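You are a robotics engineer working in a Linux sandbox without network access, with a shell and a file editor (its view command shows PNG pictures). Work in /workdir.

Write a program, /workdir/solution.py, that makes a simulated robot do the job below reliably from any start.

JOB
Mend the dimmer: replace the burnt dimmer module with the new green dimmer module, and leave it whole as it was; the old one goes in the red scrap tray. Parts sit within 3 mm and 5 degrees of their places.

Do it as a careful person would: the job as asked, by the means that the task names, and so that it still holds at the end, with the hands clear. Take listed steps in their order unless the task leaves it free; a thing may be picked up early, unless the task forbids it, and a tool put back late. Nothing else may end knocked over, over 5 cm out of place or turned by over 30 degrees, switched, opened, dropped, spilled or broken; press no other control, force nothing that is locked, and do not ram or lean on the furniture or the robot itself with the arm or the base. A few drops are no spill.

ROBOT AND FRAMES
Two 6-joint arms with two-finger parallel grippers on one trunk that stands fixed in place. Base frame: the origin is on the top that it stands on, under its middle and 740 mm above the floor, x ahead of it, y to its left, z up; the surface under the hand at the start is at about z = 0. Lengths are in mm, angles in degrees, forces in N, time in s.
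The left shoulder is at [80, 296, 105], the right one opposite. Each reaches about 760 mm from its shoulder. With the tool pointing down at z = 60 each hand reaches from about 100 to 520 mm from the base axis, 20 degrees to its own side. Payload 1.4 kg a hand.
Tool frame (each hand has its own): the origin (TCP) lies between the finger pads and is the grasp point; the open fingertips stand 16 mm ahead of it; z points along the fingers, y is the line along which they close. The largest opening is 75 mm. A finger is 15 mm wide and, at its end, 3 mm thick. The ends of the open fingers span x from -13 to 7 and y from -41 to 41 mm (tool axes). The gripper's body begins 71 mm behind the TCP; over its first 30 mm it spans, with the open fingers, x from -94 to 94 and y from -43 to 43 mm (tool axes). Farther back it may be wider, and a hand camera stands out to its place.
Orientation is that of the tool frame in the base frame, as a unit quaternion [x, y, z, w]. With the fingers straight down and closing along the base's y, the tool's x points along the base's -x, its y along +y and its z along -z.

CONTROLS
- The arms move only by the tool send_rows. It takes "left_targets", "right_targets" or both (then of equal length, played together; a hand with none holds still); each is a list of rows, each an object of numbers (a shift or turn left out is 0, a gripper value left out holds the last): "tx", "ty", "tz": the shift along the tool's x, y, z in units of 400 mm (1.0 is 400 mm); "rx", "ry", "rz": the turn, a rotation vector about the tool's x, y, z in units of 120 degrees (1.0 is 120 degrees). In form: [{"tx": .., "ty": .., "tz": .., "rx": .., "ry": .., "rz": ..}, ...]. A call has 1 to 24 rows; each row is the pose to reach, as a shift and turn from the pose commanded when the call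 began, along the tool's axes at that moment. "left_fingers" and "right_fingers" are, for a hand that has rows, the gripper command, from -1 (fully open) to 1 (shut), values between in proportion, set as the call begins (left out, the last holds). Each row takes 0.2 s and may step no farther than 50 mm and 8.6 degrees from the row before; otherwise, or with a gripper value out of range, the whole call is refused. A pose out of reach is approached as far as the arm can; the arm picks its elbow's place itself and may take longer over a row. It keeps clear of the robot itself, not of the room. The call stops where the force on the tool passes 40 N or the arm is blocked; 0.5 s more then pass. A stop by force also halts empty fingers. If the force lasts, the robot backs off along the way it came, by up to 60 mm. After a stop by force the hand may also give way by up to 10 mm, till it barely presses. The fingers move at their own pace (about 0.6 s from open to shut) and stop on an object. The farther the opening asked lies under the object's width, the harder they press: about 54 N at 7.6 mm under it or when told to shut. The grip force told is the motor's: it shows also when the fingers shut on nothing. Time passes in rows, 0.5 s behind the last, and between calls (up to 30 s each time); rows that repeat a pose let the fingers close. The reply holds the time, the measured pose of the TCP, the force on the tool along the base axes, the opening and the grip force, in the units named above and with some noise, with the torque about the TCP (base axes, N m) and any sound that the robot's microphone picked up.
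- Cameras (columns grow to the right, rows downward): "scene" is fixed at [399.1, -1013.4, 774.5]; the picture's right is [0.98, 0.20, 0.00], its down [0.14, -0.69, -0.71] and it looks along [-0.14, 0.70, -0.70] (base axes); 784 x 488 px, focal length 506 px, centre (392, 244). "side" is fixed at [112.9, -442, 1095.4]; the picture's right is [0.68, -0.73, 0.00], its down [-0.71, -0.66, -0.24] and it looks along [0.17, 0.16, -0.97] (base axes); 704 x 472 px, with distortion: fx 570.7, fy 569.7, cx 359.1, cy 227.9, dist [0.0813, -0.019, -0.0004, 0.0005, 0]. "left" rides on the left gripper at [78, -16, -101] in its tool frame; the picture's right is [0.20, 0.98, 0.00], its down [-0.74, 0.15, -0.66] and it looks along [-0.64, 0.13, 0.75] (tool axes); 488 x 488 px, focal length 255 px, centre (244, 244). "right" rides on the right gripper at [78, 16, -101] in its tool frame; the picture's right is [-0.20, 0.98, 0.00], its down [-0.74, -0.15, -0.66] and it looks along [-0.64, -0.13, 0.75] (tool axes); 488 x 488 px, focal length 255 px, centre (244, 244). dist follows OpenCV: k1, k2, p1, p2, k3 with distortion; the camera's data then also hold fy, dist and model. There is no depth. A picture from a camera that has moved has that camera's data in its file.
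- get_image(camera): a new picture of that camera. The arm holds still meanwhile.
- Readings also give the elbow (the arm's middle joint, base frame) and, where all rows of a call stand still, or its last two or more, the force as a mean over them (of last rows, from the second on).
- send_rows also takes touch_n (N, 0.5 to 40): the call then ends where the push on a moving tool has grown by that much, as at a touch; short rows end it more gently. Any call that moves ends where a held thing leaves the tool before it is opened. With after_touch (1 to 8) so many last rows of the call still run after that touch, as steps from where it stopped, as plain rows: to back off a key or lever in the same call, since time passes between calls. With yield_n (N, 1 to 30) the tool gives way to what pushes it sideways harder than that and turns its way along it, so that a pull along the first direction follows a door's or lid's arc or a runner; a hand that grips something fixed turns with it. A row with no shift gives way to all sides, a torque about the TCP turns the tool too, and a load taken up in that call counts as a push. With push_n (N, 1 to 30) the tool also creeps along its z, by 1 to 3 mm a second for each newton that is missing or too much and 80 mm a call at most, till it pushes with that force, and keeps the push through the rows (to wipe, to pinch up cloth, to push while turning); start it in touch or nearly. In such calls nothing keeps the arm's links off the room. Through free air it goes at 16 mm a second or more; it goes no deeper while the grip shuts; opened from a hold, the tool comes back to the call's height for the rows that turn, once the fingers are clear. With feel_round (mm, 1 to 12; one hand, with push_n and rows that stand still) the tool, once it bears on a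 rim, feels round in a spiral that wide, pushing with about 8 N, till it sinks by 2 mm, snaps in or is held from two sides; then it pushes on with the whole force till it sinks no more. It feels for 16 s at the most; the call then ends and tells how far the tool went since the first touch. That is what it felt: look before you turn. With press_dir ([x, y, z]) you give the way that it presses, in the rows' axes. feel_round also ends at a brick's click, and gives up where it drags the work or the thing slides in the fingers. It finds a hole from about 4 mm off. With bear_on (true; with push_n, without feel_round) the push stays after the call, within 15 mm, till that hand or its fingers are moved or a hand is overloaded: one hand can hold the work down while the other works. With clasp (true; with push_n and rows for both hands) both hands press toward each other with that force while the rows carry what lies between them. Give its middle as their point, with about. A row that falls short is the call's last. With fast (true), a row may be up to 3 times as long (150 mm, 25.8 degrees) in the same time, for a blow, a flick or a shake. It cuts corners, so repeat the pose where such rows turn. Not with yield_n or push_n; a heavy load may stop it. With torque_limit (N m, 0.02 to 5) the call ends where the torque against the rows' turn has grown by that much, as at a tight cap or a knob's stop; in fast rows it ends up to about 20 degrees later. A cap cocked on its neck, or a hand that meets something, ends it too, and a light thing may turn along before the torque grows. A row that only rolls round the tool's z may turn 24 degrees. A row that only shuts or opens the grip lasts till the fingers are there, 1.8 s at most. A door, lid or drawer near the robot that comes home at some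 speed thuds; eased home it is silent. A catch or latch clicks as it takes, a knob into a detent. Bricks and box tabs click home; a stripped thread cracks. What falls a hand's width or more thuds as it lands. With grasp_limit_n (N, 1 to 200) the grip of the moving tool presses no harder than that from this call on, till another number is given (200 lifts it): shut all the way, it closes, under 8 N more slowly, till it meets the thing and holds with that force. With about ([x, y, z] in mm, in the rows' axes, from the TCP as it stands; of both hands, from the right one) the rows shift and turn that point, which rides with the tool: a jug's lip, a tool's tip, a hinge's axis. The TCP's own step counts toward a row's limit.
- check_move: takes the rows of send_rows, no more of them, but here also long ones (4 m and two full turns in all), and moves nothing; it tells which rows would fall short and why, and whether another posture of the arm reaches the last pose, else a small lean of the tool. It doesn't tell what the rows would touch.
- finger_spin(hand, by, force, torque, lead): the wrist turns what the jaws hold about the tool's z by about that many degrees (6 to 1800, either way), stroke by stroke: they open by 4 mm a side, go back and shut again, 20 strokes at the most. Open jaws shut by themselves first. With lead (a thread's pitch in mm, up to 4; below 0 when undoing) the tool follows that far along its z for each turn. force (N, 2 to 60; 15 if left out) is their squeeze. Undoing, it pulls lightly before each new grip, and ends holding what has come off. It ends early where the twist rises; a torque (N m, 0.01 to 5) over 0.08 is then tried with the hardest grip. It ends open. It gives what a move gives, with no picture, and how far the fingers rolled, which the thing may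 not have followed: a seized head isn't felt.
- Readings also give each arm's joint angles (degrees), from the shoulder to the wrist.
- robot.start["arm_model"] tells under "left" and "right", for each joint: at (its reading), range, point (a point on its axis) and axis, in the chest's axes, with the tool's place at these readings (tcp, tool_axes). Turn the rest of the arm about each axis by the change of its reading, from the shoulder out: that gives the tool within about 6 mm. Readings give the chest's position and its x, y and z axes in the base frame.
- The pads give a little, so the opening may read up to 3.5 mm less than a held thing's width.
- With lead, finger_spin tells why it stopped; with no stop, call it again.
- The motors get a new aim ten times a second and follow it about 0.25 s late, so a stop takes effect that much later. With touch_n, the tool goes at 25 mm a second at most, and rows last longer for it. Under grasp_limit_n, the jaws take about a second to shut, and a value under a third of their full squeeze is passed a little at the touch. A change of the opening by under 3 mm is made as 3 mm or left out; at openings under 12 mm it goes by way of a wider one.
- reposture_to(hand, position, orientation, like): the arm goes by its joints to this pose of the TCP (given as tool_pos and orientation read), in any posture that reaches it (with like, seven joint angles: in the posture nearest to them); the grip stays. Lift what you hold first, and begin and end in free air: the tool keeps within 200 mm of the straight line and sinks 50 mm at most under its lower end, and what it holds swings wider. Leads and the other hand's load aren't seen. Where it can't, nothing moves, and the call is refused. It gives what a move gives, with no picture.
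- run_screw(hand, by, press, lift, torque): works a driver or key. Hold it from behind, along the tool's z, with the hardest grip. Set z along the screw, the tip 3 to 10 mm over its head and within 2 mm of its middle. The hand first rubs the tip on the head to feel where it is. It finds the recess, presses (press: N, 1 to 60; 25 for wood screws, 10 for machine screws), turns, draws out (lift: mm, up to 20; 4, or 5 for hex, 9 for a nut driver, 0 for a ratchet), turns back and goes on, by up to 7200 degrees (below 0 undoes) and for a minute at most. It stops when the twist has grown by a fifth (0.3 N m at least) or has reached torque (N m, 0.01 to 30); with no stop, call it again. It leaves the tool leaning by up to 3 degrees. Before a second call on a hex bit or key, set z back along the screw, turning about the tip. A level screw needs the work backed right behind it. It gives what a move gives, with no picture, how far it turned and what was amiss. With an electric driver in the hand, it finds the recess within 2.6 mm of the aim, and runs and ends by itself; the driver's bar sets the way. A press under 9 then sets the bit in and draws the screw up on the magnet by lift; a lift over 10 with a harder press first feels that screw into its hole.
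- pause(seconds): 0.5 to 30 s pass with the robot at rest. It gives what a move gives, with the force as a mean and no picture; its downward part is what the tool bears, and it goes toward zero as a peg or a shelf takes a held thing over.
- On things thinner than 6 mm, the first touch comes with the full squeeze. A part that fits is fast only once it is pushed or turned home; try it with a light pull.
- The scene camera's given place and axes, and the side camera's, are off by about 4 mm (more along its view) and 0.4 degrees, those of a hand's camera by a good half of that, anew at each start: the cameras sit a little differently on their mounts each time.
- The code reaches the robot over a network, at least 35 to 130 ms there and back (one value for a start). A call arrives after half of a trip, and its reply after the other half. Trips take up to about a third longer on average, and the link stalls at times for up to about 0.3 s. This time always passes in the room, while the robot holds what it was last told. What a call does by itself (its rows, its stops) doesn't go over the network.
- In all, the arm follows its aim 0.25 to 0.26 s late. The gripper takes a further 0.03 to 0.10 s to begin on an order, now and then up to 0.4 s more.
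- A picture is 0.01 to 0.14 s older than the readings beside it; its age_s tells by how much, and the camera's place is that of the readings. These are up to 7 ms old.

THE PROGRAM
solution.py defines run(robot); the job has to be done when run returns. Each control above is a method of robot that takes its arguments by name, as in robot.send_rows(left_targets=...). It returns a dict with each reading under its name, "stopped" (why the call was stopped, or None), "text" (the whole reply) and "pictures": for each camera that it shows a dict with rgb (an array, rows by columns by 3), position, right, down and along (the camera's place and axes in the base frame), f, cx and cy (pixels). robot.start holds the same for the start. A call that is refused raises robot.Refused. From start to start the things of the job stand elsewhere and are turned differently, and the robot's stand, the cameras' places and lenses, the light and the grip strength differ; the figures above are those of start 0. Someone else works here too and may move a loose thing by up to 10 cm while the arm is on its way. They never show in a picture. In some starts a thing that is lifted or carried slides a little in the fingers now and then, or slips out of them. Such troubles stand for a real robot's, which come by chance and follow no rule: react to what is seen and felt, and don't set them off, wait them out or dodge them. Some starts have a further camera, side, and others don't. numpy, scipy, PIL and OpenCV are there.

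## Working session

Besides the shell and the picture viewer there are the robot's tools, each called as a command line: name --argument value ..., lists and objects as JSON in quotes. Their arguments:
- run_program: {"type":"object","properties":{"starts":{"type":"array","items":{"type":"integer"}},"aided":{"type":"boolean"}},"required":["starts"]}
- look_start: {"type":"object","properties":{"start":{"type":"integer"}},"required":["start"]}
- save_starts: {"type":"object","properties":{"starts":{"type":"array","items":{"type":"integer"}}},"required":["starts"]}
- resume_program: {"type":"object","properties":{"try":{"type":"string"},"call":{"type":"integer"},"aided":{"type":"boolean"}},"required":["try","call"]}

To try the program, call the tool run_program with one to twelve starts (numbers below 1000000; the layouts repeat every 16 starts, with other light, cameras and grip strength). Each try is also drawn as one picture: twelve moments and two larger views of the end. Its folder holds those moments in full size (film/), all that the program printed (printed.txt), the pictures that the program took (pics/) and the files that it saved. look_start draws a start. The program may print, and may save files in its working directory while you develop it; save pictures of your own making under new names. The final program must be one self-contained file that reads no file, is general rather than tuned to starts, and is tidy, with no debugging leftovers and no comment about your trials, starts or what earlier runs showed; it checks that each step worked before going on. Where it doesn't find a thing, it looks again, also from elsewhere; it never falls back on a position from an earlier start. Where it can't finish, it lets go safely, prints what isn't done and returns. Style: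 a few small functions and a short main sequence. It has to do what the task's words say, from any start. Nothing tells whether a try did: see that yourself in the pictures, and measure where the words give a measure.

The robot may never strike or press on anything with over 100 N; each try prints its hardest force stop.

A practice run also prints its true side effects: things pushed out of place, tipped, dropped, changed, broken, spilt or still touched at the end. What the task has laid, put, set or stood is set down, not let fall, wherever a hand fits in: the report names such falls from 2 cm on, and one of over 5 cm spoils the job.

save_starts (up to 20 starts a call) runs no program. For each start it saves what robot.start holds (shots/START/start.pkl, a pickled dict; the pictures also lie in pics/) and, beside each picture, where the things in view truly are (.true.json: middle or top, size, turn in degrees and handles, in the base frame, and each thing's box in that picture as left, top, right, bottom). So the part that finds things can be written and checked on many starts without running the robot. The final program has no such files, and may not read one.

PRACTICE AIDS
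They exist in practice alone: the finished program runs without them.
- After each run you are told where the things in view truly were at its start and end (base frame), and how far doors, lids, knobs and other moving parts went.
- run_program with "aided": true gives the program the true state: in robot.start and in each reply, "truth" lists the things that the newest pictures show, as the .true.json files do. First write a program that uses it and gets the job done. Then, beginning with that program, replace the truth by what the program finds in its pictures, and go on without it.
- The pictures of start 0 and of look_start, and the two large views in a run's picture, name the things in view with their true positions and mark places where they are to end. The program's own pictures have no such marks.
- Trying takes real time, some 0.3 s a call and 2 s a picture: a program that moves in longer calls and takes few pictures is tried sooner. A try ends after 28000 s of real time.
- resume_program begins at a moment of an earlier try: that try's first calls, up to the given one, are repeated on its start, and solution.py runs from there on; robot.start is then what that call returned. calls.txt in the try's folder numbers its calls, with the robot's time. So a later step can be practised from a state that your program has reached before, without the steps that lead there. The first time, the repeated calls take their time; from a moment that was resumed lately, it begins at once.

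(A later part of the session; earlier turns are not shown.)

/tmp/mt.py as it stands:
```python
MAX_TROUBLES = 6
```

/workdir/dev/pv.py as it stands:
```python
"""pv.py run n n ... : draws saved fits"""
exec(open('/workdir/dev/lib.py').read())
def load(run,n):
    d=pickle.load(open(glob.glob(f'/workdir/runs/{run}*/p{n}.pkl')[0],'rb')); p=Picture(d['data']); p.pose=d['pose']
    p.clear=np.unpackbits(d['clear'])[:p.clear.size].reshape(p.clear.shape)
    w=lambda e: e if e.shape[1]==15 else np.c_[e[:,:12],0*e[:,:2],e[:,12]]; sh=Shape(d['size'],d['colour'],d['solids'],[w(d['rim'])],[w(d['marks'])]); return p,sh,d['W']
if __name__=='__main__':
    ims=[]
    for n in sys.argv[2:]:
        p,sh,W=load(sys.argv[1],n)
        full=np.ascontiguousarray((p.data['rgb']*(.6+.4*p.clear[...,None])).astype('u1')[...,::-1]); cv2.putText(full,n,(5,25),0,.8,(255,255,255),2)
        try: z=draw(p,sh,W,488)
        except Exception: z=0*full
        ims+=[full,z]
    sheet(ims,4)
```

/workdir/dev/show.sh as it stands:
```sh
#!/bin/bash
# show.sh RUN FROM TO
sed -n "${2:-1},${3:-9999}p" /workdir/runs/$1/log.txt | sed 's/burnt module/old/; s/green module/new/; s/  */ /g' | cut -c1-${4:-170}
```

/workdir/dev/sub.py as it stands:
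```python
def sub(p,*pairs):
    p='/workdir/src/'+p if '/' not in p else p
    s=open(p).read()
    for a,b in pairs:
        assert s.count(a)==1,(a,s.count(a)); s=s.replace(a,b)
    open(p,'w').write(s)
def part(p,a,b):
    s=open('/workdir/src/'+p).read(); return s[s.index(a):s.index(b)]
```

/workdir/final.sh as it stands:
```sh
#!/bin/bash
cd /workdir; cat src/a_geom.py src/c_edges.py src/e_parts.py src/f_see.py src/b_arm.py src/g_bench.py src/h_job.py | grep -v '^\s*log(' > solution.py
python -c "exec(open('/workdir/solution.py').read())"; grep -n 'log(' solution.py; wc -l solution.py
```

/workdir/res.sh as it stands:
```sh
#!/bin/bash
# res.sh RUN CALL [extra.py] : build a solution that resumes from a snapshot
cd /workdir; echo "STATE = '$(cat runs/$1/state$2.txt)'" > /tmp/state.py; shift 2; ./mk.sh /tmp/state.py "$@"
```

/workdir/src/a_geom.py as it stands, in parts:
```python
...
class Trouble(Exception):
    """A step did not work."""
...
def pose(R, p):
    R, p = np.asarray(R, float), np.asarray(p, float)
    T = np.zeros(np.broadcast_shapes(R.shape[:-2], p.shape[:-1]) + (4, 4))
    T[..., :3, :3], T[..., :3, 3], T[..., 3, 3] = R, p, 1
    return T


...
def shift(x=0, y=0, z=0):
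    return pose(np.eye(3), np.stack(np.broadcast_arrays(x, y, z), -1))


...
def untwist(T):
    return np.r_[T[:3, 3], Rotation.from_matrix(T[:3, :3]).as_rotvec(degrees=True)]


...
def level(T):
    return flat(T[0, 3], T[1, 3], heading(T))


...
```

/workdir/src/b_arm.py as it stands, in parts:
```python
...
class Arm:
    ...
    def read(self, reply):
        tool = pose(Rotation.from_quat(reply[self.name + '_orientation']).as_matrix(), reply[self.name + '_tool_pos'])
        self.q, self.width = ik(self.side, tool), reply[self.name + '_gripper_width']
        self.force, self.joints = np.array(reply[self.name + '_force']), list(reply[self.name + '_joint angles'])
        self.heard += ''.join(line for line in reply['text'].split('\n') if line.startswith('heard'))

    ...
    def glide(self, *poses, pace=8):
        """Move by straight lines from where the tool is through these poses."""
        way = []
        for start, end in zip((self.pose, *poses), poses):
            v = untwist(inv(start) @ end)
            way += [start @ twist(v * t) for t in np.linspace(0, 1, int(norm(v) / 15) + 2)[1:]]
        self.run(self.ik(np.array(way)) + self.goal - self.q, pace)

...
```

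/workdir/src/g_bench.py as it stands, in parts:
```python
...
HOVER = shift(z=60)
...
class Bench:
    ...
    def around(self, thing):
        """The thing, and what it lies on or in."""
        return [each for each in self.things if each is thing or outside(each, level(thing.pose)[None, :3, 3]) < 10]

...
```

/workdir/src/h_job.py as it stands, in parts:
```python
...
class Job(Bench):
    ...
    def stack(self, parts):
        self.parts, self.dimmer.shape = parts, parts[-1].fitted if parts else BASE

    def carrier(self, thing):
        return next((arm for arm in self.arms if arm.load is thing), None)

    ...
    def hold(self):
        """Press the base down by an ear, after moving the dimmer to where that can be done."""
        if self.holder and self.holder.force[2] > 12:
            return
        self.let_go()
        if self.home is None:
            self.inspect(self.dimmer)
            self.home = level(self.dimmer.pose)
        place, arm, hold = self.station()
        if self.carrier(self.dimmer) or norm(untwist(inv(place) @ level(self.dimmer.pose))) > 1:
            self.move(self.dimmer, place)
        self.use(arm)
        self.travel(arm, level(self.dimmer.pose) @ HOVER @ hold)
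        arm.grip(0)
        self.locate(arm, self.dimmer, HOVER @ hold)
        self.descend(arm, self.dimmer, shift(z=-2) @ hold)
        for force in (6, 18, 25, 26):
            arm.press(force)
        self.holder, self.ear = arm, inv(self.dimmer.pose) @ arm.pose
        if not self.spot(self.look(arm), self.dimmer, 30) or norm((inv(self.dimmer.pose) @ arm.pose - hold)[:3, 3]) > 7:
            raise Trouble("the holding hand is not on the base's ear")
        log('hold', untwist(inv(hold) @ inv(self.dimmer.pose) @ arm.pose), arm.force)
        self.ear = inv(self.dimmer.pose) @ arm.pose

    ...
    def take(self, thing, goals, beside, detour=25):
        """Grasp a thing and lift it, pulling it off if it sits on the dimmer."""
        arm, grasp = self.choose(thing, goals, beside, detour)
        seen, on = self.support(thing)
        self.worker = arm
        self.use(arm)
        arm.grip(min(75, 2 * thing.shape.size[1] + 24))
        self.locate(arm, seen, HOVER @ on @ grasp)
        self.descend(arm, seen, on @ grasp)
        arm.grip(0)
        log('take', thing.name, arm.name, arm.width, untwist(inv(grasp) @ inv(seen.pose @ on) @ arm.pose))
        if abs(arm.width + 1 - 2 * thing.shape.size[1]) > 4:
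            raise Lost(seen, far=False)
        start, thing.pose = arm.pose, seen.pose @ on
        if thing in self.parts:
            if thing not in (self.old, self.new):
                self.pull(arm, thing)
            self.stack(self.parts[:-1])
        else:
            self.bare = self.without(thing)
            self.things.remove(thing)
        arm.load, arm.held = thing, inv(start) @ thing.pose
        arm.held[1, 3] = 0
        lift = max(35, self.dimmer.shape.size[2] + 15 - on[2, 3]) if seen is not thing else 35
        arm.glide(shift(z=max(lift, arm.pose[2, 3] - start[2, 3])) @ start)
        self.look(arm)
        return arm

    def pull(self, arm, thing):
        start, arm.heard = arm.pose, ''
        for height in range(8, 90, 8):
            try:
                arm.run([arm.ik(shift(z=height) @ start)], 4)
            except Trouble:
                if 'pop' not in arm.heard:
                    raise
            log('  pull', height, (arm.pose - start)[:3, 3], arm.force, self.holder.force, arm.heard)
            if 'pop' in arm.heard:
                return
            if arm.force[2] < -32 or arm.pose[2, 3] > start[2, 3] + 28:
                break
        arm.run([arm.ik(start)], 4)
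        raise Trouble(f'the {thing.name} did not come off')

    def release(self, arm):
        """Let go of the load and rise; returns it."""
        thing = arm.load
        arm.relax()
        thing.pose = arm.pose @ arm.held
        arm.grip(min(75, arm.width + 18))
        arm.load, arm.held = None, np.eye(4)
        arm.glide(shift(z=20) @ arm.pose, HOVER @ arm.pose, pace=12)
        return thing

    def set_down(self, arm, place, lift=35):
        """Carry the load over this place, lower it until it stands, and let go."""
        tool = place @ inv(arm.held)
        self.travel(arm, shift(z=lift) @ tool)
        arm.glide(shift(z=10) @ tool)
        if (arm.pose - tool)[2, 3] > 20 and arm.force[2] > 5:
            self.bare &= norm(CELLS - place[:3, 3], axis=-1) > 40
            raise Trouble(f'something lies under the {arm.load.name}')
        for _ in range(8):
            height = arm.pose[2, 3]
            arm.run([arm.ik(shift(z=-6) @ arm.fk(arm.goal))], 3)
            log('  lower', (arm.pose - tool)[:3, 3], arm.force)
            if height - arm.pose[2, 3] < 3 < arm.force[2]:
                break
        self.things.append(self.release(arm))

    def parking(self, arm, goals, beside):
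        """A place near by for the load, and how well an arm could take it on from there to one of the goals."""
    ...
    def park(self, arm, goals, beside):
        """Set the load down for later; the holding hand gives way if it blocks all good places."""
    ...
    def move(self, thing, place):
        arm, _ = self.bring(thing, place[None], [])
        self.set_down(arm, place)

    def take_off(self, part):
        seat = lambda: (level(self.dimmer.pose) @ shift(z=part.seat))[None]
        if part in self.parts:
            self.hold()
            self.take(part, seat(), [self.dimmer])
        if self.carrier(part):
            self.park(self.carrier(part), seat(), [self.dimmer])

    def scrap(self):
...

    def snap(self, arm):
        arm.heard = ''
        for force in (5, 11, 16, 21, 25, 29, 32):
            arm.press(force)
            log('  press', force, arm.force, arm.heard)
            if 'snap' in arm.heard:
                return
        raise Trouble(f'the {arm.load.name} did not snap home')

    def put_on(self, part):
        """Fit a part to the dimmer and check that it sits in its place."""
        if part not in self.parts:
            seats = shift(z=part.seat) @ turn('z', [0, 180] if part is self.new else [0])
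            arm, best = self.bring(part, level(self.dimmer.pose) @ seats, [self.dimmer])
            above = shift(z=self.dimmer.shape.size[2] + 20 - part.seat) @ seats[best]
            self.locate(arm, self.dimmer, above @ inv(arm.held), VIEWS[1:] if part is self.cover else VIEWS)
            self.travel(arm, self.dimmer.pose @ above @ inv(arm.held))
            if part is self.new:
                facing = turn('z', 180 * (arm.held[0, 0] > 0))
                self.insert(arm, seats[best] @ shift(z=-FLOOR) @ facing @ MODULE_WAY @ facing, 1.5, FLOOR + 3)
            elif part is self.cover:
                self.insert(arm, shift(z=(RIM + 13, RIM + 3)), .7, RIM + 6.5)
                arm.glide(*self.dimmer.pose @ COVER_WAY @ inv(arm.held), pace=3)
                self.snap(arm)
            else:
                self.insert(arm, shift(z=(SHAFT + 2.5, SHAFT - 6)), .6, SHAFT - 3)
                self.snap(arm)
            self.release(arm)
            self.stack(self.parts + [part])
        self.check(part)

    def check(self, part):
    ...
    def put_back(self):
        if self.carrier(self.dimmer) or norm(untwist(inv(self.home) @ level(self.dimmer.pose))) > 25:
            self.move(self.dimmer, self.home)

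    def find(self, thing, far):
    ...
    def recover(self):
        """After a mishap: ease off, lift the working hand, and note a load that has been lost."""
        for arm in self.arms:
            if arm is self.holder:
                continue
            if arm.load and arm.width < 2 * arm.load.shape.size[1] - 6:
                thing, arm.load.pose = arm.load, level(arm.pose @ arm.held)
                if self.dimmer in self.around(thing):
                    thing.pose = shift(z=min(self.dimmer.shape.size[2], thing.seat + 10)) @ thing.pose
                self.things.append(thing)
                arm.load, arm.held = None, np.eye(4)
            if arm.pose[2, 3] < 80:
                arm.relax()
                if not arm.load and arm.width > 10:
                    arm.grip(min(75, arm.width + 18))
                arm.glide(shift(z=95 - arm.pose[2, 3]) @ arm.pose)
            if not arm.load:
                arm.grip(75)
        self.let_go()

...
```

```bash
cd /workdir; sed -n 135,305p runs/063_start435/log.txt | grep -v travel | cut -c1-170
```

```text
  spot dimmer 0.91 [ 233.54 -143.34   -0.6    -1.15    0.04   62.  ] [p25]
  learn right 0.65 [ 1.02 -0.19 -0.6  -0.92  0.59  0.54] [ 0.79  0.43  0.    0.89 -2.05 -2.76] 
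  held cover 0.87 [ 0.4  -0.39 21.68] [ 0.05  0.08  0.04  0.14  0.29 -0.05] 
  offset 1.0 [ 1.78 -1.52 24.88  0.53  0.53  0.27] [ 1.1 -1.   0.8] [p26]
    miss [-1.77  1.53  0.09 -0.53 -0.53 -0.27] 
  held cover 0.97 [ 0.39 -0.5  21.72] [ 0.01 -0.11 -0.04 -0.24 -0.09 -0.05] 
  offset 0.89 [-0.93  0.29 24.08 -0.44 -0.2  -0.11] [-0.1  0.2  0.5] [p27]
    miss [ 0.93 -0.3   0.91  0.44  0.2   0.11] 
  held cover 0.94 [-0.13 -0.55 21.97] [ 0.5  -0.05 -0.29 -0.05 -1.69 -0.02] 
  offset 0.94 [-0.68  0.83 24.83 -0.02 -1.78  0.01] [ 0.3 -0.2  0.1] [p28]
    miss [ 0.69 -0.83  0.15  0.02  1.78 -0.01] 
  held cover 0.95 [-0.13 -0.47 21.94] [-0.    0.08  0.03  0.17  0.09  0.05] 
  offset 1.0 [ 0.66  0.13 25.55  0.19  0.78 -0.03] [-1.2 -0.1  0.6] [p29]
    miss [-0.66 -0.14 -0.56 -0.19 -0.78  0.03] 
  held cover 0.95 [-0.13 -0.44 21.95] [-0.    0.03 -0.01  0.04 -0.06  0.03] 
  offset 1.0 [ 0.59  0.32 15.46  0.32 -0.02  0.62] [ 1.8  1.  -1.2] [p30]
  press 5 [-0.5 -1.2  0.6]  
  press 11 [ 0.8 -0.1 12.4]  
  press 16 [ 1.8  0.3 19.2]  
  press 21 [ 1.9  0.9 24.6]  
  press 25 [ 2.2  0.9 27. ]  
  press 29 [ 3.6  1.2 29.2]  
      !! 179 send_rows ['heard: snap'] stopped in row 3 (right hand): the force on the tool passed its limit at 47 N (the readings are from after the stop); the commanded
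  stop [-0.4 -0.3 -1.5] [-0.04  0.02 -0.01 -0.01  0.13 -0.  ] 
trouble: the right arm was stopped: stopped in row 3 (right hand): the force on the tool passed its limit at 47 N (the readings are from after the stop); the commanded po
    at call 179
  held cover 0.76 [ 0.55 -0.64 20.85] [-0.56 -0.2   1.17 -0.57  0.69 -0.12] 
  spot dimmer 0.25 [ 253.99 -215.61  -50.87   -0.05   -0.01   61.53] [p31]
  held cover 0.78 [ 0.58 -0.6  20.82] [-0.03  0.04  0.02  0.13  0.03  0.  ] 
  spot dimmer 0.23 [ 175.26 -177.19  -49.33    0.06   -0.38  -28.64] [p32]
  held cover 0.64 [ 0.54 -0.55 20.83] [ 0.03  0.05 -0.01 -0.12 -0.09  0.15] [p33]
  spot dimmer 0.62 [267.28 -64.61 -33.72   0.    -0.11  61.4 ] [p34]
  held cover 0.66 [ 0.51 -0.52 20.83] [ 0.03  0.03 -0.01  0.1   0.01 -0.01] 
  spot dimmer 0.19 [ 284.04 -234.64  -34.93   -0.07    0.34  -28.28] [p35]
  held cover 0.78 [ 0.55 -0.62 20.86] [-0.04 -0.1  -0.02 -0.03  0.05 -0.14] 
  spot dimmer 0.19 [ 175.72 -179.39  -34.4    -0.13    0.91  -28.88] [p36]
  held cover 0.59 [ 0.72 -0.43 20.66] [-0.15  0.19  0.21  0.25  0.02  0.19] [p37]
trouble: the cover is not clearly seen in the fingers
    at call 194
  held cover 0.68 [ 0.67 -0.57 20.72] [-0.1   0.05  0.15  0.1   0.01  0.04] 
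  spot dimmer 0.62 [ 280.39 -178.63  -12.93    0.02    0.02   61.32] [p38]
  held cover 0.78 [ 0.49 -0.56 20.88] [ 0.16  0.02 -0.18  0.07  0.05 -0.04] 
  spot dimmer 0.33 [ 141.11 -151.18  -47.18    1.18    5.09  151.2 ] [p39]
  held cover 0.63 [ 0.69 -0.4  20.7 ] [-0.18  0.15  0.19  0.17 -0.01  0.18] [p40]
  spot dimmer 0.24 [ 241.51 -102.27  -45.26    0.16   -0.07  151.46] [p41]
  held cover 0.59 [ 0.62 -0.43 20.75] [ 0.06 -0.03 -0.05 -0.07 -0.06  0.01] [p42]
trouble: the cover is not clearly seen in the fingers
    at call 202
park cover 4.15 -18.52 [ 360. -180.    0.    0.    0.   60.] 
  lower [-2.29  2.33  7.49] [-0.3  1.6  3. ] 
  lower [-1.6   2.24  6.98] [-0.3 -0.7  4.9] 
choose cover [(-57, 'left'), (80, 'right'), (46, 'right'), (31, 'right'), (-60, 'right')] 
  spot cover 0.86 [ 360.08 -177.71    7.79    0.17   -0.31   59.02] [p43]
  learn right 1.47 [ 1.24 -3.4   7.79 -0.01 -0.34 -0.27] [ 0.87  0.76  0.    0.83 -2.04 -2.71] 
  offset 0.86 [  -1.38   -1.81   45.49   -0.68 -179.83   -0.35] [-0.3 -0.3  0.2] [p44]
    miss [-1.37  1.82  0.5   0.23 -0.17 -0.43] 
take cover right 58.3 [ 0.34 -0.03  0.39 -0.73 -0.18 -0.5 ] 
  held cover 0.76 [ 1.64 -0.38 20.43] [-1.92 -0.4   0.17  0.33 -0.13 -0.12] 
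  held cover 0.82 [ 1.58 -0.56 20.51] [ 0.06 -0.18 -0.08 -0.31 -0.01 -0.13] 
  spot dimmer 0.61 [ 320.27 -190.48  -53.39   -0.02   -0.06   61.12] [p45]
  held cover 0.8 [ 1.5  -0.56 20.55] [ 0.08 -0.   -0.05  0.05  0.02 -0.02] 
  spot dimmer 0.27 [ 144.95 -148.05  -41.32   -1.04    0.6   151.29] [p46]
  held cover 0.68 [ 1.03 -1.23 21.1 ] [ 0.48 -0.65 -0.55 -0.85 -0.37 -0.75] 
  spot dimmer 0.27 [244.59 -95.91 -39.     1.57  -0.57 151.39] [p47]
  held cover 0.62 [ 1.39 -0.65 20.62] [-0.38  0.56  0.5   0.63  0.32  0.75] [p48]
  spot dimmer 0.3 [ 285.88 -221.51  -34.44   -0.05    0.11  -28.6 ] [p49]
  held cover 0.73 [ 1.58 -0.5  20.54] [-0.19  0.15  0.08  0.25  0.02  0.14] 
  spot dimmer 0.34 [ 221.07 -135.95   -2.63   -0.86   -0.09   61.5 ] [p50]
  held cover 0.67 [ 1.43 -0.57 20.65] [ 0.16 -0.07 -0.12 -0.22  0.06 -0.01] 
  spot dimmer 0.22 [ 276.55 -110.24  -57.65    0.54   -0.37  151.42] [p51]
  held cover 0.74 [ 1.41 -0.63 20.62] [ 0.01 -0.06  0.04 -0.02 -0.05 -0.09] 
  spot dimmer 0.28 [ 162.66 -248.58  -40.41    0.24   -0.71  151.49] [p52]
trouble: the dimmer is not to be seen
    at call 232
  held cover 0.66 [ 1.41 -0.74 20.63] [ 0.01 -0.11 -0.02 -0.43 -0.07  0.05] 
  spot dimmer 0.22 [ 193.36 -240.13  -49.13   -0.08    0.49  122.94] [p53]
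  held cover 0.78 [ 1.5  -0.56 20.54] [-0.1   0.17  0.09  0.72  0.07 -0.04] 
  spot dimmer 0.62 [ 153.09 -135.91    8.47   -0.03   -0.06   62.59] [p54]
  held cover 0.55 [ 1.42 -0.64 20.76] [ 0.08 -0.08 -0.21 -0.55  0.09  0.13] [p55]
trouble: the cover is not clearly seen in the fingers
    at call 238
  held cover 0.56 [ 1.53 -0.47 20.57] [-0.03  0.09 -0.03 -0.02  0.01  0.15] [p56]
trouble: the cover is not clearly seen in the fingers
    at call 240
park cover 7.13 -16.56 [ 450. -240.    0.    0.    0.   60.] 
  lower [ 0.95 -1.12  6.73] [ 0.2  0.9 -0.4] 
  lower [ 1.61 -1.22  4.31] [0.8 1.  2.4] 
  lower [ 1.71 -1.12  4.01] [2.5 1.7 4.9] 
choose cover [(79, 'right'), (64, 'right'), (78, 'right'), (21, 'right')] 
  spot cover 0.86 [ 452.67 -240.47    5.56   -0.16    0.06   60.3 ] [p57]
  learn right 0.66 [ 1.23 -1.16  5.56 -0.1   0.13  0.35] [ 0.83  1.    0.    0.72 -1.98 -2.67] 
  offset 0.86 [  -2.47   -0.95   44.02   -0.68 -179.62   -0.62] [-0.8 -0.9  0.3] [p58]
    miss [-2.46  0.97 -0.99  0.4  -0.38 -0.43] 
take cover right 58.3 [ 0.4  -1.64 -3.12  0.8   0.04  0.64] 
      !! 258 send_rows [] stopped in row 8 (right hand): the held thing left the tool; the commanded pose is now the measured one
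  stop [-0.1 -0.6 -0.5] [-0.03  0.01 -0.03  0.02  0.02 -0.02] 
trouble: the right arm was stopped: stopped in row 8 (right hand): the held thing left the tool; the commanded pose is now the measured one
    at call 258
choose cover [(108, 'right'), (72, 'right'), (44, 'right'), (3, 'right')] 
  spot cover 0.87 [ 457.13 -240.54    2.88    0.07   -0.     60.01] [p59]
  learn right 0.2 [-2.04  0.02  2.88  0.06 -0.04 -0.35] [ 0.89  1.12  0.    0.6  -1.97 -2.69] 
  offset 0.86 [  -1.59   -1.43   44.59   -0.69 -179.97   -0.03] [0.1 0.1 0.7] [p60]
    miss [-1.58  1.45 -0.41  0.02 -0.03 -0.44] 
take cover right 58.3 [ 1.35 -0.7  -1.39  0.52  0.73 -0.03] 
  held cover 0.71 [-0.31 -0.29 22.57] [-1.33 -0.3  -0.18 -0.44  0.02 -0.08] 
  held cover 0.56 [-0.39 -0.46 22.82] [ 0.08 -0.16 -0.25 -0.7  -0.    0.08] [p61]
trouble: the cover is not clearly seen in the fingers
    at call 273
  held cover 0.55 [-0.36 -0.43 22.8 ] [ 0.05 -0.13 -0.23 -0.59 -0.02  0.06] [p62]
trouble: the cover is not clearly seen in the fingers
    at call 275
park cover 13.69 -12.81 [ 450. -270.    0.    0.    0.   60.] 
  lower [-1.5   2.59  4.86] [-0.7 -1.2 -1.4] 
  lower [-1.23  1.99  3.46] [0.5 0.4 2.5] 
  lower [-1.13  1.6   3.07] [1.6 1.7 3.6] 
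choose cover [(76, 'right'), (71, 'right'), (66, 'right'), (-1, 'right')] 
  spot cover 0.86 [ 447.95 -264.43    3.11   -0.01    0.17   60.52] [p63]
  learn right 0.26 [1.28 0.47 3.11 0.07 0.14 0.58] [ 0.83  1.23  0.    0.49 -1.96 -2.63] 
  offset 0.86 [   0.5    -1.01   44.87    0.06 -179.89   -0.45] [0.7 0.3 0.4] [p64]
    miss [ 0.5   1.01 -0.13  0.29 -0.11  0.04] 
take cover right 58.3 [ 0.31 -0.29 -1.95  0.03 -0.46 -0.15] 
      !! 291 send_rows [] stopped in row 6 (right hand): the held thing left the tool; the commanded pose is now the measured one
  stop [0.1 0.3 0.1] [-0.1  -0.    0.   -0.    0.17 -0.05] 
trouble: the right arm was stopped: stopped in row 6 (right hand): the held thing left the tool; the commanded pose is now the measured one
    at call 291
choose cover [(64, 'right'), (73, 'right'), (65, 'right'), (23, 'right')] 
  spot cover 0.86 [ 448.49 -264.83    2.86    0.76    0.21   60.34] [p65]
  learn right 0.61 [-4.17  0.65  2.86  0.72 -0.2  -0.2 ] [ 0.95  1.32  0.    0.24 -2.06 -2.79] 
  offset 0.85 [  0.63  -1.    44.86   0.78 160.04   0.65] [0.9 0.1 0.8] [p66]
    miss [ 0.56  1.   -0.34  0.35 -0.05 -0.62] 
take cover right 58.3 [-1.86  1.78 -1.85 -0.35 -0.51  0.1 ] 
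  held cover 0.54 [10.42 -0.43 21.43] [-1.13 -0.43 -0.37  0.06  0.    0.  ] [p67]
trouble: the cover is not clearly seen in the fingers
    at call 304
  held cover 0.53 [10.39 -0.53 21.44] [-1.11 -0.53 -0.37 -0.13 -0.03 -0.04] [p68]
trouble: the cover is not clearly seen in the fingers
    at call 308
not done: fit the cover, fit the knob, put the dimmer back
```

```bash
cd /workdir; python dev/pv.py 063_start429 12 13 14 28; ls runs/063_start429 | grep state
```

```text
state108.txt
state128.txt
state148.txt
state154.txt
state160.txt
state171.txt
state183.txt
state2.txt
state208.txt
state232.txt
state256.txt
state280.txt
state6.txt
state65.txt
state76.txt
state84.txt
state96.txt
```

View /workdir/v/m.png

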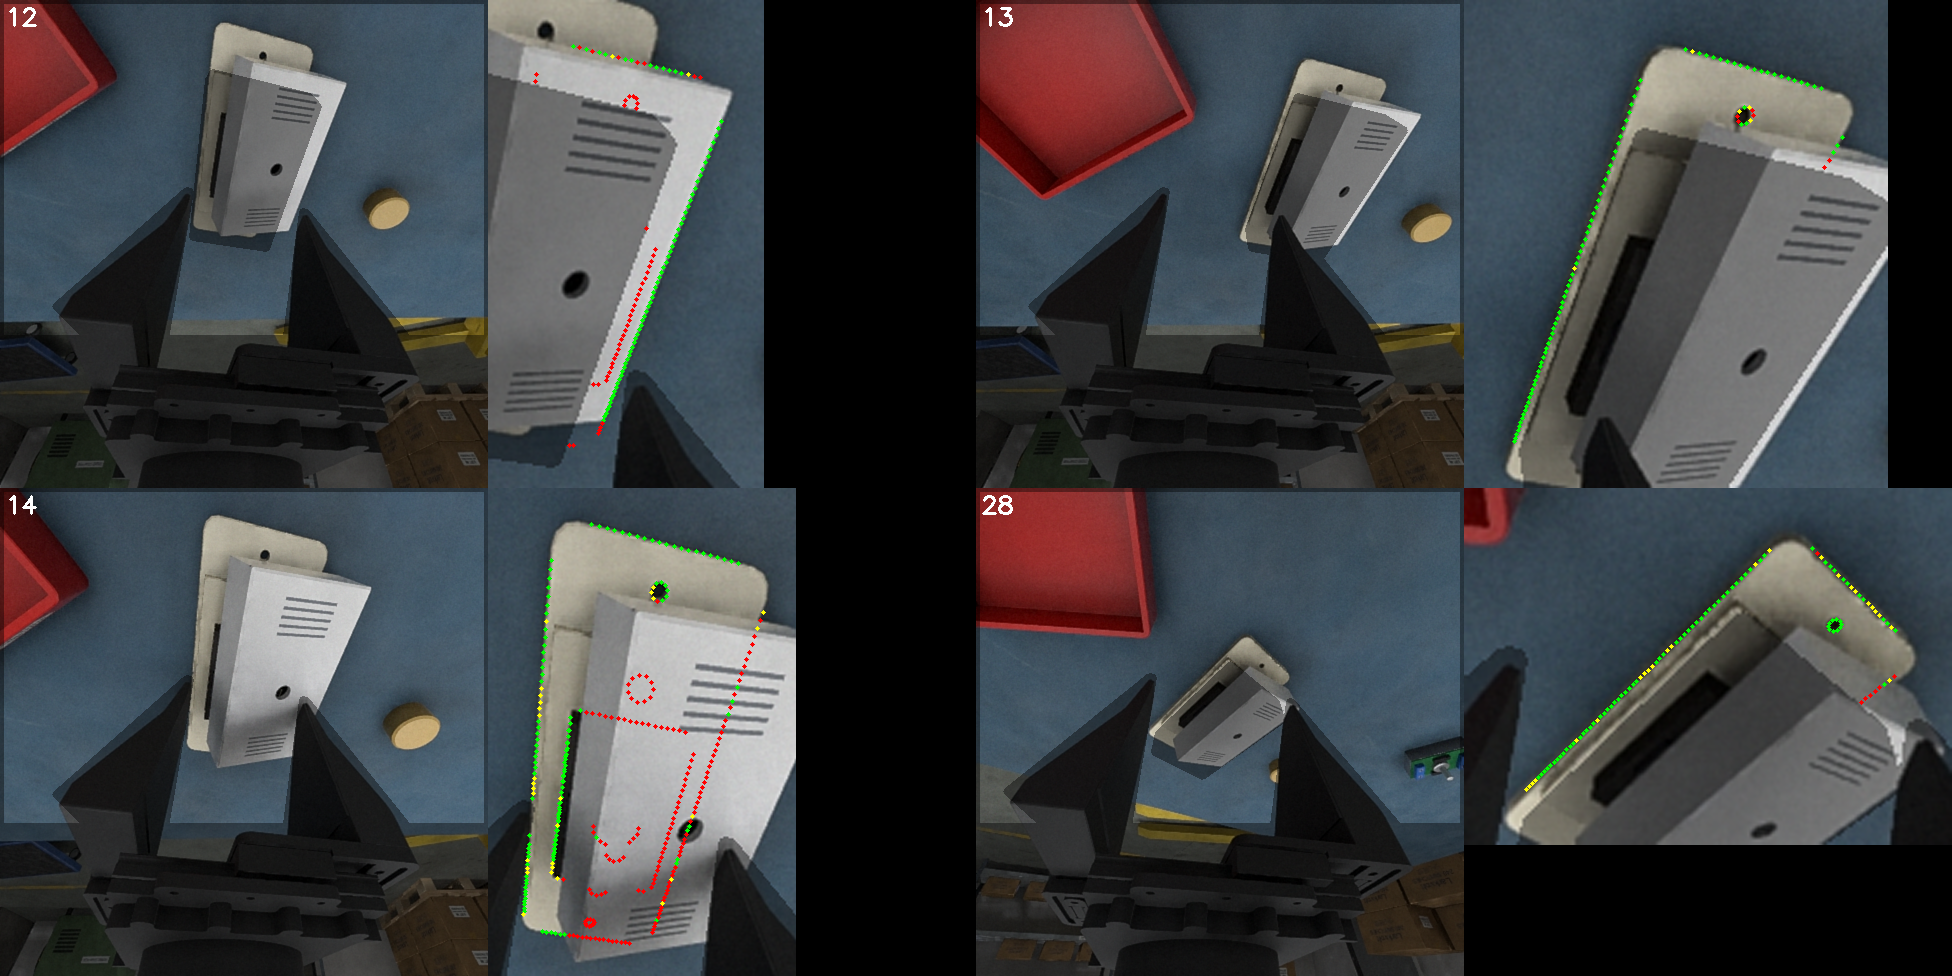

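```bash
cd /workdir; python - <<'E'
exec(open('dev/sub.py').read())
sub('h_job.py',
("""        start, thing.pose = arm.pose, seen.pose @ on
        if thing in self.parts:
""","""        start, thing.pose, arm.heard = arm.pose, seen.pose @ on, ''
        over = self.dimmer.shape.size[2] + 15 - on[2, 3] if self.dimmer in self.around(thing)[thing is self.dimmer:] else 0
        if thing in self.parts:
"""),
) if 0 else None
sub('h_job.py',
("""        start, thing.pose = arm.pose, seen.pose @ on
""","""        start, thing.pose, arm.heard = arm.pose, seen.pose @ on, ''
"""),
("""        lift = max(35, self.dimmer.shape.size[2] + 15 - on[2, 3]) if seen is not thing else 35
        arm.glide(shift(z=max(lift, arm.pose[2, 3] - start[2, 3])) @ start)
""","""        lifts = [each.shape.size[2] + 15 - thing.pose[2, 3] for each in self.around(thing)]
        arm.glide(shift(z=max(35, arm.pose[2, 3] - start[2, 3], *lifts)) @ start)
"""),
("""        start, arm.heard = arm.pose, ''
        for height""","""        start = arm.pose
        for height"""),
("""    def take_off(self, part):
        seat = lambda: (level(self.dimmer.pose) @ shift(z=part.seat))[None]
        if part in self.parts:
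            self.hold()
            self.take(part, seat(), [self.dimmer])
        if self.carrier(part):
            self.park(self.carrier(part), seat(), [self.dimmer])
""","""    def take_off(self, part):
        \"\"\"Pull a part off the dimmer and lay it aside; one that has slipped is found and picked up again.\"\"\"
        if part in self.parts:
            self.hold()
        seat = (level(self.dimmer.pose) @ shift(z=part.seat))[None]
        self.park(self.carrier(part) or self.take(part, seat, [self.dimmer]), seat, [self.dimmer])
"""),
("""    def snap(self, arm):
        arm.heard = ''
""","""    def snap(self, arm):
"""),
("""            self.release(arm)
            self.stack(self.parts + [part])
""","""            self.stack(self.parts + [self.release(arm)])
"""),
("""        if self.carrier(self.dimmer) or norm(untwist(inv(self.home) @ level(self.dimmer.pose))) > 25:
            self.move(self.dimmer, self.home)
""","""        if self.carrier(self.dimmer) or self.astray(self.home) > 25:
            self.move(self.dimmer, self.home)
        self.check(self.knob)
        if self.astray(self.home) > 25:
            raise Trouble('the dimmer is not back in its place')
"""),
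("""        if self.carrier(self.dimmer) or norm(untwist(inv(place) @ level(self.dimmer.pose))) > 1:
""","""        if self.carrier(self.dimmer) or self.astray(place) > 1:
"""),
("""    def carrier(self, thing):
""","""    def astray(self, place):
        return norm(untwist(inv(place) @ level(self.dimmer.pose)))

    def carrier(self, thing):
"""),
("""        \"\"\"After a mishap: ease off, lift the working hand, and note a load that has been lost.\"\"\"
        for arm in self.arms:
            if arm is self.holder:
                continue
""","""        \"\"\"After a mishap: note a load that has snapped home or been lost, ease off and lift the working hand.\"\"\"
        for arm in self.arms:
            if arm is self.holder:
                continue
            if arm.load in (self.cover, self.knob) and 'snap' in arm.heard:
                self.stack(self.parts + [self.release(arm)])
"""),
)
E
cat /tmp/rec.py; ./res.sh 063_start429 76 /tmp/rec.py /tmp/mt.py; sed -n 70,80p runs/063_start429/calls.txt | cut -c1-150
```

```text
RECOVER = True
70 149.5 s get_image
71 150.9 s send_rows
72 152.4 s send_rows
73 154.2 s send_rows
74 155.6 s send_rows
75 157.2 s send_rows
76 159.3 s send_rows
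77 160.5 s send_rows
78 162.3 s send_rows
79 164.4 s send_rows
80 165.6 s send_rows
```

```bash
cd /workdir; python - <<'E'
exec(open('dev/sub.py').read())
sub('h_job.py',
('''    def release(self, arm):
        """Let go of the load and rise; returns it."""
''','''    def release(self, arm, fitted=False):
        """Let go of the load, which is fitted to the dimmer or else lies loose, and rise."""
'''),
("""        arm.load, arm.held = None, np.eye(4)
        arm.glide(shift(z=20) @ arm.pose, HOVER @ arm.pose, pace=12)
        return thing
""","""        arm.load, arm.held = None, np.eye(4)
        (self.parts if fitted else self.things).append(thing)
        self.stack(self.parts)
        arm.glide(shift(z=20) @ arm.pose, HOVER @ arm.pose, pace=12)
"""),
("        self.things.append(self.release(arm))\n","        self.release(arm)\n"),
("""                self.snap(arm)
            self.stack(self.parts + [self.release(arm)])
""","""                self.snap(arm)
            self.release(arm, fitted=True)
"""),
("                self.stack(self.parts + [self.release(arm)])\n","                self.release(arm, fitted=True)\n"),
)
E
./res.sh 063_start429 76 /tmp/rec.py /tmp/mt.py
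```

```text
(no output)
```

resume_program --try "063_start429" --call 76 --aided true

```text
start 429: the program ran to its end; ended at 334 s after 86 calls; force stops 0; side effects: dim cover is still touched; picture: runs/064_start429/film.png
truly, at the start (base frame, mm): dimmer base middle [365.0, 284.0, 6.0], turned 24.0 degrees; green dimmer module middle [435.0, 413.0, 20.0], turned -78.0 degrees; dimmer cover middle [365.0, 284.0, 21.0], turned 24.0 degrees; dimmer knob middle [365.0, 284.0, 43.0], turned 24.0 degrees; red scrap tray top [134.0, 113.0, 4.0], turned 71.0 degrees; scrap tray middle [134.0, 113.0, 15.0], turned 71.0 degrees; leaflet middle [66.0, 574.0, 133.0], turned 42.0 degrees
truly, at the end (base frame, mm): dimmer base middle [287.0, 174.0, 6.0], turned -57.0 degrees; green dimmer module middle [435.0, 413.0, 20.0], turned -78.0 degrees; dimmer cover middle [297.0, 198.0, 28.0], turned -59.0 degrees; dimmer knob middle [403.0, 135.0, 9.0], turned -55.0 degrees; burnt dimmer module middle [287.0, 174.0, 24.0], turned -57.0 degrees; red scrap tray top [134.0, 113.0, 4.0], turned 71.0 degrees; scrap tray middle [134.0, 113.0, 15.0], turned 71.0 degrees; leaflet middle [66.0, 574.0, 133.0], turned 42.0 degrees
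stopped early
L30 take the cover off | trouble: the cover is not to be seen
L42 take the cover off | trouble: the cover is not to be seen
L54 take the cover off | trouble: the cover is not to be seen
L67 take the cover off | trouble: the cover is not to be seen
L80 take the cover off | trouble: the cover is not to be seen
L93 take the cover off | trouble: the cover is not to be seen
calls 162 clock 334.1
```

```bash
cd /workdir; dev/show.sh 064_start429 1 70 170 | grep -v travel
```

```text
STEP find the things call 78 t 0
STEP take the knob off call 78 t 0
STEP take the cover off call 78 t 0
choose cover [(63, 'left'), (43, 'left'), (28, 'left'), (-13, 'left'), (25, 'right'), (-16, 'right')] 
 spot cover 0.5 [293.09 198.56 39.73 -1.05 -2.46 -59.44] [p0]
 true: base [291 177 6] y-57 t0 | new [435 413 20] y-78 t0 | cover [300 194 28] y-56 t21 | knob [411 234 9] y-58 t0 | old [292 177 24] y-57 t0
 spot cover 0.6 [327.91 182.56 -4.59 -2.09 -1.27 -59.27] [p1]
 true: base [291 177 6] y-57 t0 | new [435 413 20] y-78 t0 | cover [300 194 28] y-56 t21 | knob [411 234 9] y-58 t0 | old [292 177 24] y-57 t0
 spot cover 0.72 [309.43 200.47 15.79 -1.14 -0.21 -58.73] [p2]
 true: base [291 177 6] y-57 t0 | new [435 413 20] y-78 t0 | cover [300 194 28] y-56 t21 | knob [403 141 9] y-55 t0 | old [292 177 24] y-57 t0
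 spot cover 0.6 [313.42 162.67 -15.31 -0.12 0.38 -59.72] [p3]
 true: base [291 177 6] y-57 t0 | new [435 413 20] y-78 t0 | cover [300 194 28] y-56 t21 | knob [403 135 9] y-55 t0 | old [292 177 24] y-57 t0
 spot cover 0.53 [320.95 184.13 1.27 -1.18 -1.3 -59.06] [p4]
 true: base [291 177 6] y-57 t0 | new [435 413 20] y-78 t0 | cover [300 194 28] y-56 t21 | knob [403 135 9] y-55 t0 | old [292 177 24] y-57 t0
 spot cover 0.7 [303.86 208.7 38.62 -0.45 -1.87 -58.7 ] [p5]
 true: base [291 177 6] y-57 t0 | new [435 413 20] y-78 t0 | cover [300 194 28] y-56 t21 | knob [403 135 9] y-55 t0 | old [292 177 24] y-57 t0
 spot cover 0.56 [312.69 163.03 -15.26 -0.57 0.38 -59.7 ] [p6]
 true: base [291 177 6] y-57 t0 | new [435 413 20] y-78 t0 | cover [300 194 28] y-56 t21 | knob [403 135 9] y-55 t0 | old [292 177 24] y-57 t0
 spot cover 0.54 [283.63 212.05 38.29 -1.15 -2.21 -59.08] [p7]
 true: base [291 177 6] y-57 t0 | new [435 413 20] y-78 t0 | cover [300 194 28] y-56 t21 | knob [403 135 9] y-55 t0 | old [292 177 24] y-57 t0
trouble: the cover is not to be seen
 at call 106
 true: base [291 177 6] y-57 t0 | new [435 413 20] y-78 t0 | cover [300 194 28] y-56 t21 | knob [403 135 9] y-55 t0 | old [292 177 24] y-57 t0
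choose cover [(31, 'left'), (11, 'left'), (-4, 'left'), (-44, 'left'), (-7, 'right'), (-47, 'right')] 
any way 0.82 [319.67 199.99 50.74 116.73 -69.09 -26.18] [ 0.05 0.73 -0.68] [p8]
 true: base [291 177 6] y-57 t0 | new [435 413 20] y-78 t0 | cover [300 194 28] y-56 t21 | knob [403 135 9] y-55 t0 | old [292 177 24] y-57 t0
stand up 90 -133.05 -35 -75.0 0.43 [-7.02 -1.49 2.11] [p9]
 true: base [291 177 6] y-57 t0 | new [435 413 20] y-78 t0 | cover [300 194 28] y-56 t21 | knob [403 135 9] y-55 t0 | old [292 177 24] y-57 t0
trouble: the cover is not to be seen
 at call 116
 true: base [291 177 6] y-57 t0 | new [435 413 20] y-78 t0 | cover [300 194 28] y-56 t21 | knob [403 135 9] y-55 t0 | old [292 177 24] y-57 t0
choose cover [(36, 'left'), (14, 'left'), (0, 'left'), (-42, 'left'), (-89, 'right'), (-43, 'right')] 
any way 0.79 [316.89 202.45 37.21 117.45 -66.89 -28.77] [ 0.01 0.74 -0.67] [p10]
 true: base [291 177 6] y-57 t0 | new [435 413 20] y-78 t0 | cover [300 194 28] y-56 t21 | knob [403 135 9] y-55 t0 | old [292 177 24] y-57 t0
stand up 90 -132.05 -35 -75.0 0.45 [6.64 3.73 5.06] [p11]
 true: base [291 177 6] y-57 t0 | new [435 413 20] y-78 t0 | cover [300 194 28] y-56 t21 | knob [403 135 9] y-55 t0 | old [292 177 24] y-57 t0
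trouble: the cover is not to be seen
 at call 124
 true: base [291 177 6] y-57 t0 | new [435 413 20] y-78 t0 | cover [300 194 28] y-56 t21 | knob [403 135 9] y-55 t0 | old [292 177 24] y-57 t0
choose cover [(46, 'left'), (25, 'left'), (-9, 'left'), (-26, 'left'), (-85, 'right'), (-35, 'right')] 
any way 0.89 [ 312.51 194.71 39.19 -83.5 -146.76 28. ] [-0.03 -0.35 -0.93] [p12]
 true: base [291 177 6] y-57 t0 | new [435 413 20] y-78 t0 | cover [300 194 28] y-56 t21 | knob [403 135 9] y-55 t0 | old [292 177 24] y-57 t0
stand up 0 178.24 14 54.0 0.67 [-2.71 4.43 1.64] [p13]
 true: base [291 177 6] y-57 t0 | new [435 413 20] y-78 t0 | cover [300 194 28] y-56 t21 | knob [403 135 9] y-55 t0 | old [292 177 24] y-57 t0
 width 62.7 [ 1.63 -1.32 0.8 0.66 -0.01 0.23] 
trouble: the cover is not to be seen
 at call 135
 true: base [291 177 6] y-57 t0 | new [435 413 20] y-78 t0 | cover [298 193 28] y-56 t20 | knob [403 135 9] y-55 t0 | old [292 177 24] y-57 t0
choose cover [(51, 'left'), (46, 'left'), (21, 'left'), (-22, 'left'), (-82, 'right'), (-18, 'right')] 
```

```bash
cd /workdir; python dev/pv.py 064_start429 0 2 8 10 12 13; cat dev/lib.py | head -40
```

```text
import pickle,sys,json,glob,time
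for f in ('a_geom','c_edges','e_parts','f_see','b_arm','g_bench','h_job'): exec(open(f'/workdir/src/{f}.py').read())
np.set_printoptions(precision=2, suppress=True, linewidth=170)
S=sorted(int(p.split('/')[-1]) for p in glob.glob('/workdir/shots/*'))
def truth(s):
    out={}
    for f in glob.glob(f'/workdir/shots/{s}/pics/*.true.json'):
        for t in json.load(open(f))['things']:
            if 'centre' in t: out[t['name']]=flat(*t['centre'][:2],t['yaw'])
    return out
def sheet(ims,cols,out='/workdir/v/m.png',sc=1):
    ims=list(ims)
    while len(ims)%cols: ims.append(np.zeros_like(ims[0]))
    im=np.vstack([np.hstack(ims[i:i+cols]) for i in range(0,len(ims),cols)])
    cv2.imwrite(out,cv2.resize(im,None,fx=sc,fy=sc,interpolation=cv2.INTER_AREA))
def draw(p,shape,W,size=600):
    V=edges_in_view(p,shape,W); uv=p.project(W,V[:,:3]); f,n,w=find_edges(p,V,W,2); e=((f-uv)*n).sum(1)
    lo=np.maximum(uv.min(0)-20,0).astype(int); hi=(uv.max(0)+20).astype(int)
    im=np.ascontiguousarray((p.data['rgb']*(.6+.4*p.clear[...,None])).astype('u1')[lo[1]:hi[1],lo[0]:hi[0],::-1]); sc=size/max(im.shape[:2])
    im=cv2.resize(im,None,fx=sc,fy=sc,interpolation=cv2.INTER_CUBIC)
    for q,a,b in zip(uv,e,w): cv2.circle(im,tuple(np.int32((q-lo+.5)*sc)),2,(0,255,0) if b>0 and abs(a)<.4 else (0,255,255) if b>0 and abs(a)<1 else (0,0,255),-1)
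    return cv2.copyMakeBorder(im,0,max(0,size-im.shape[0]),0,max(0,size-im.shape[1]),0)[:size,:size]
```

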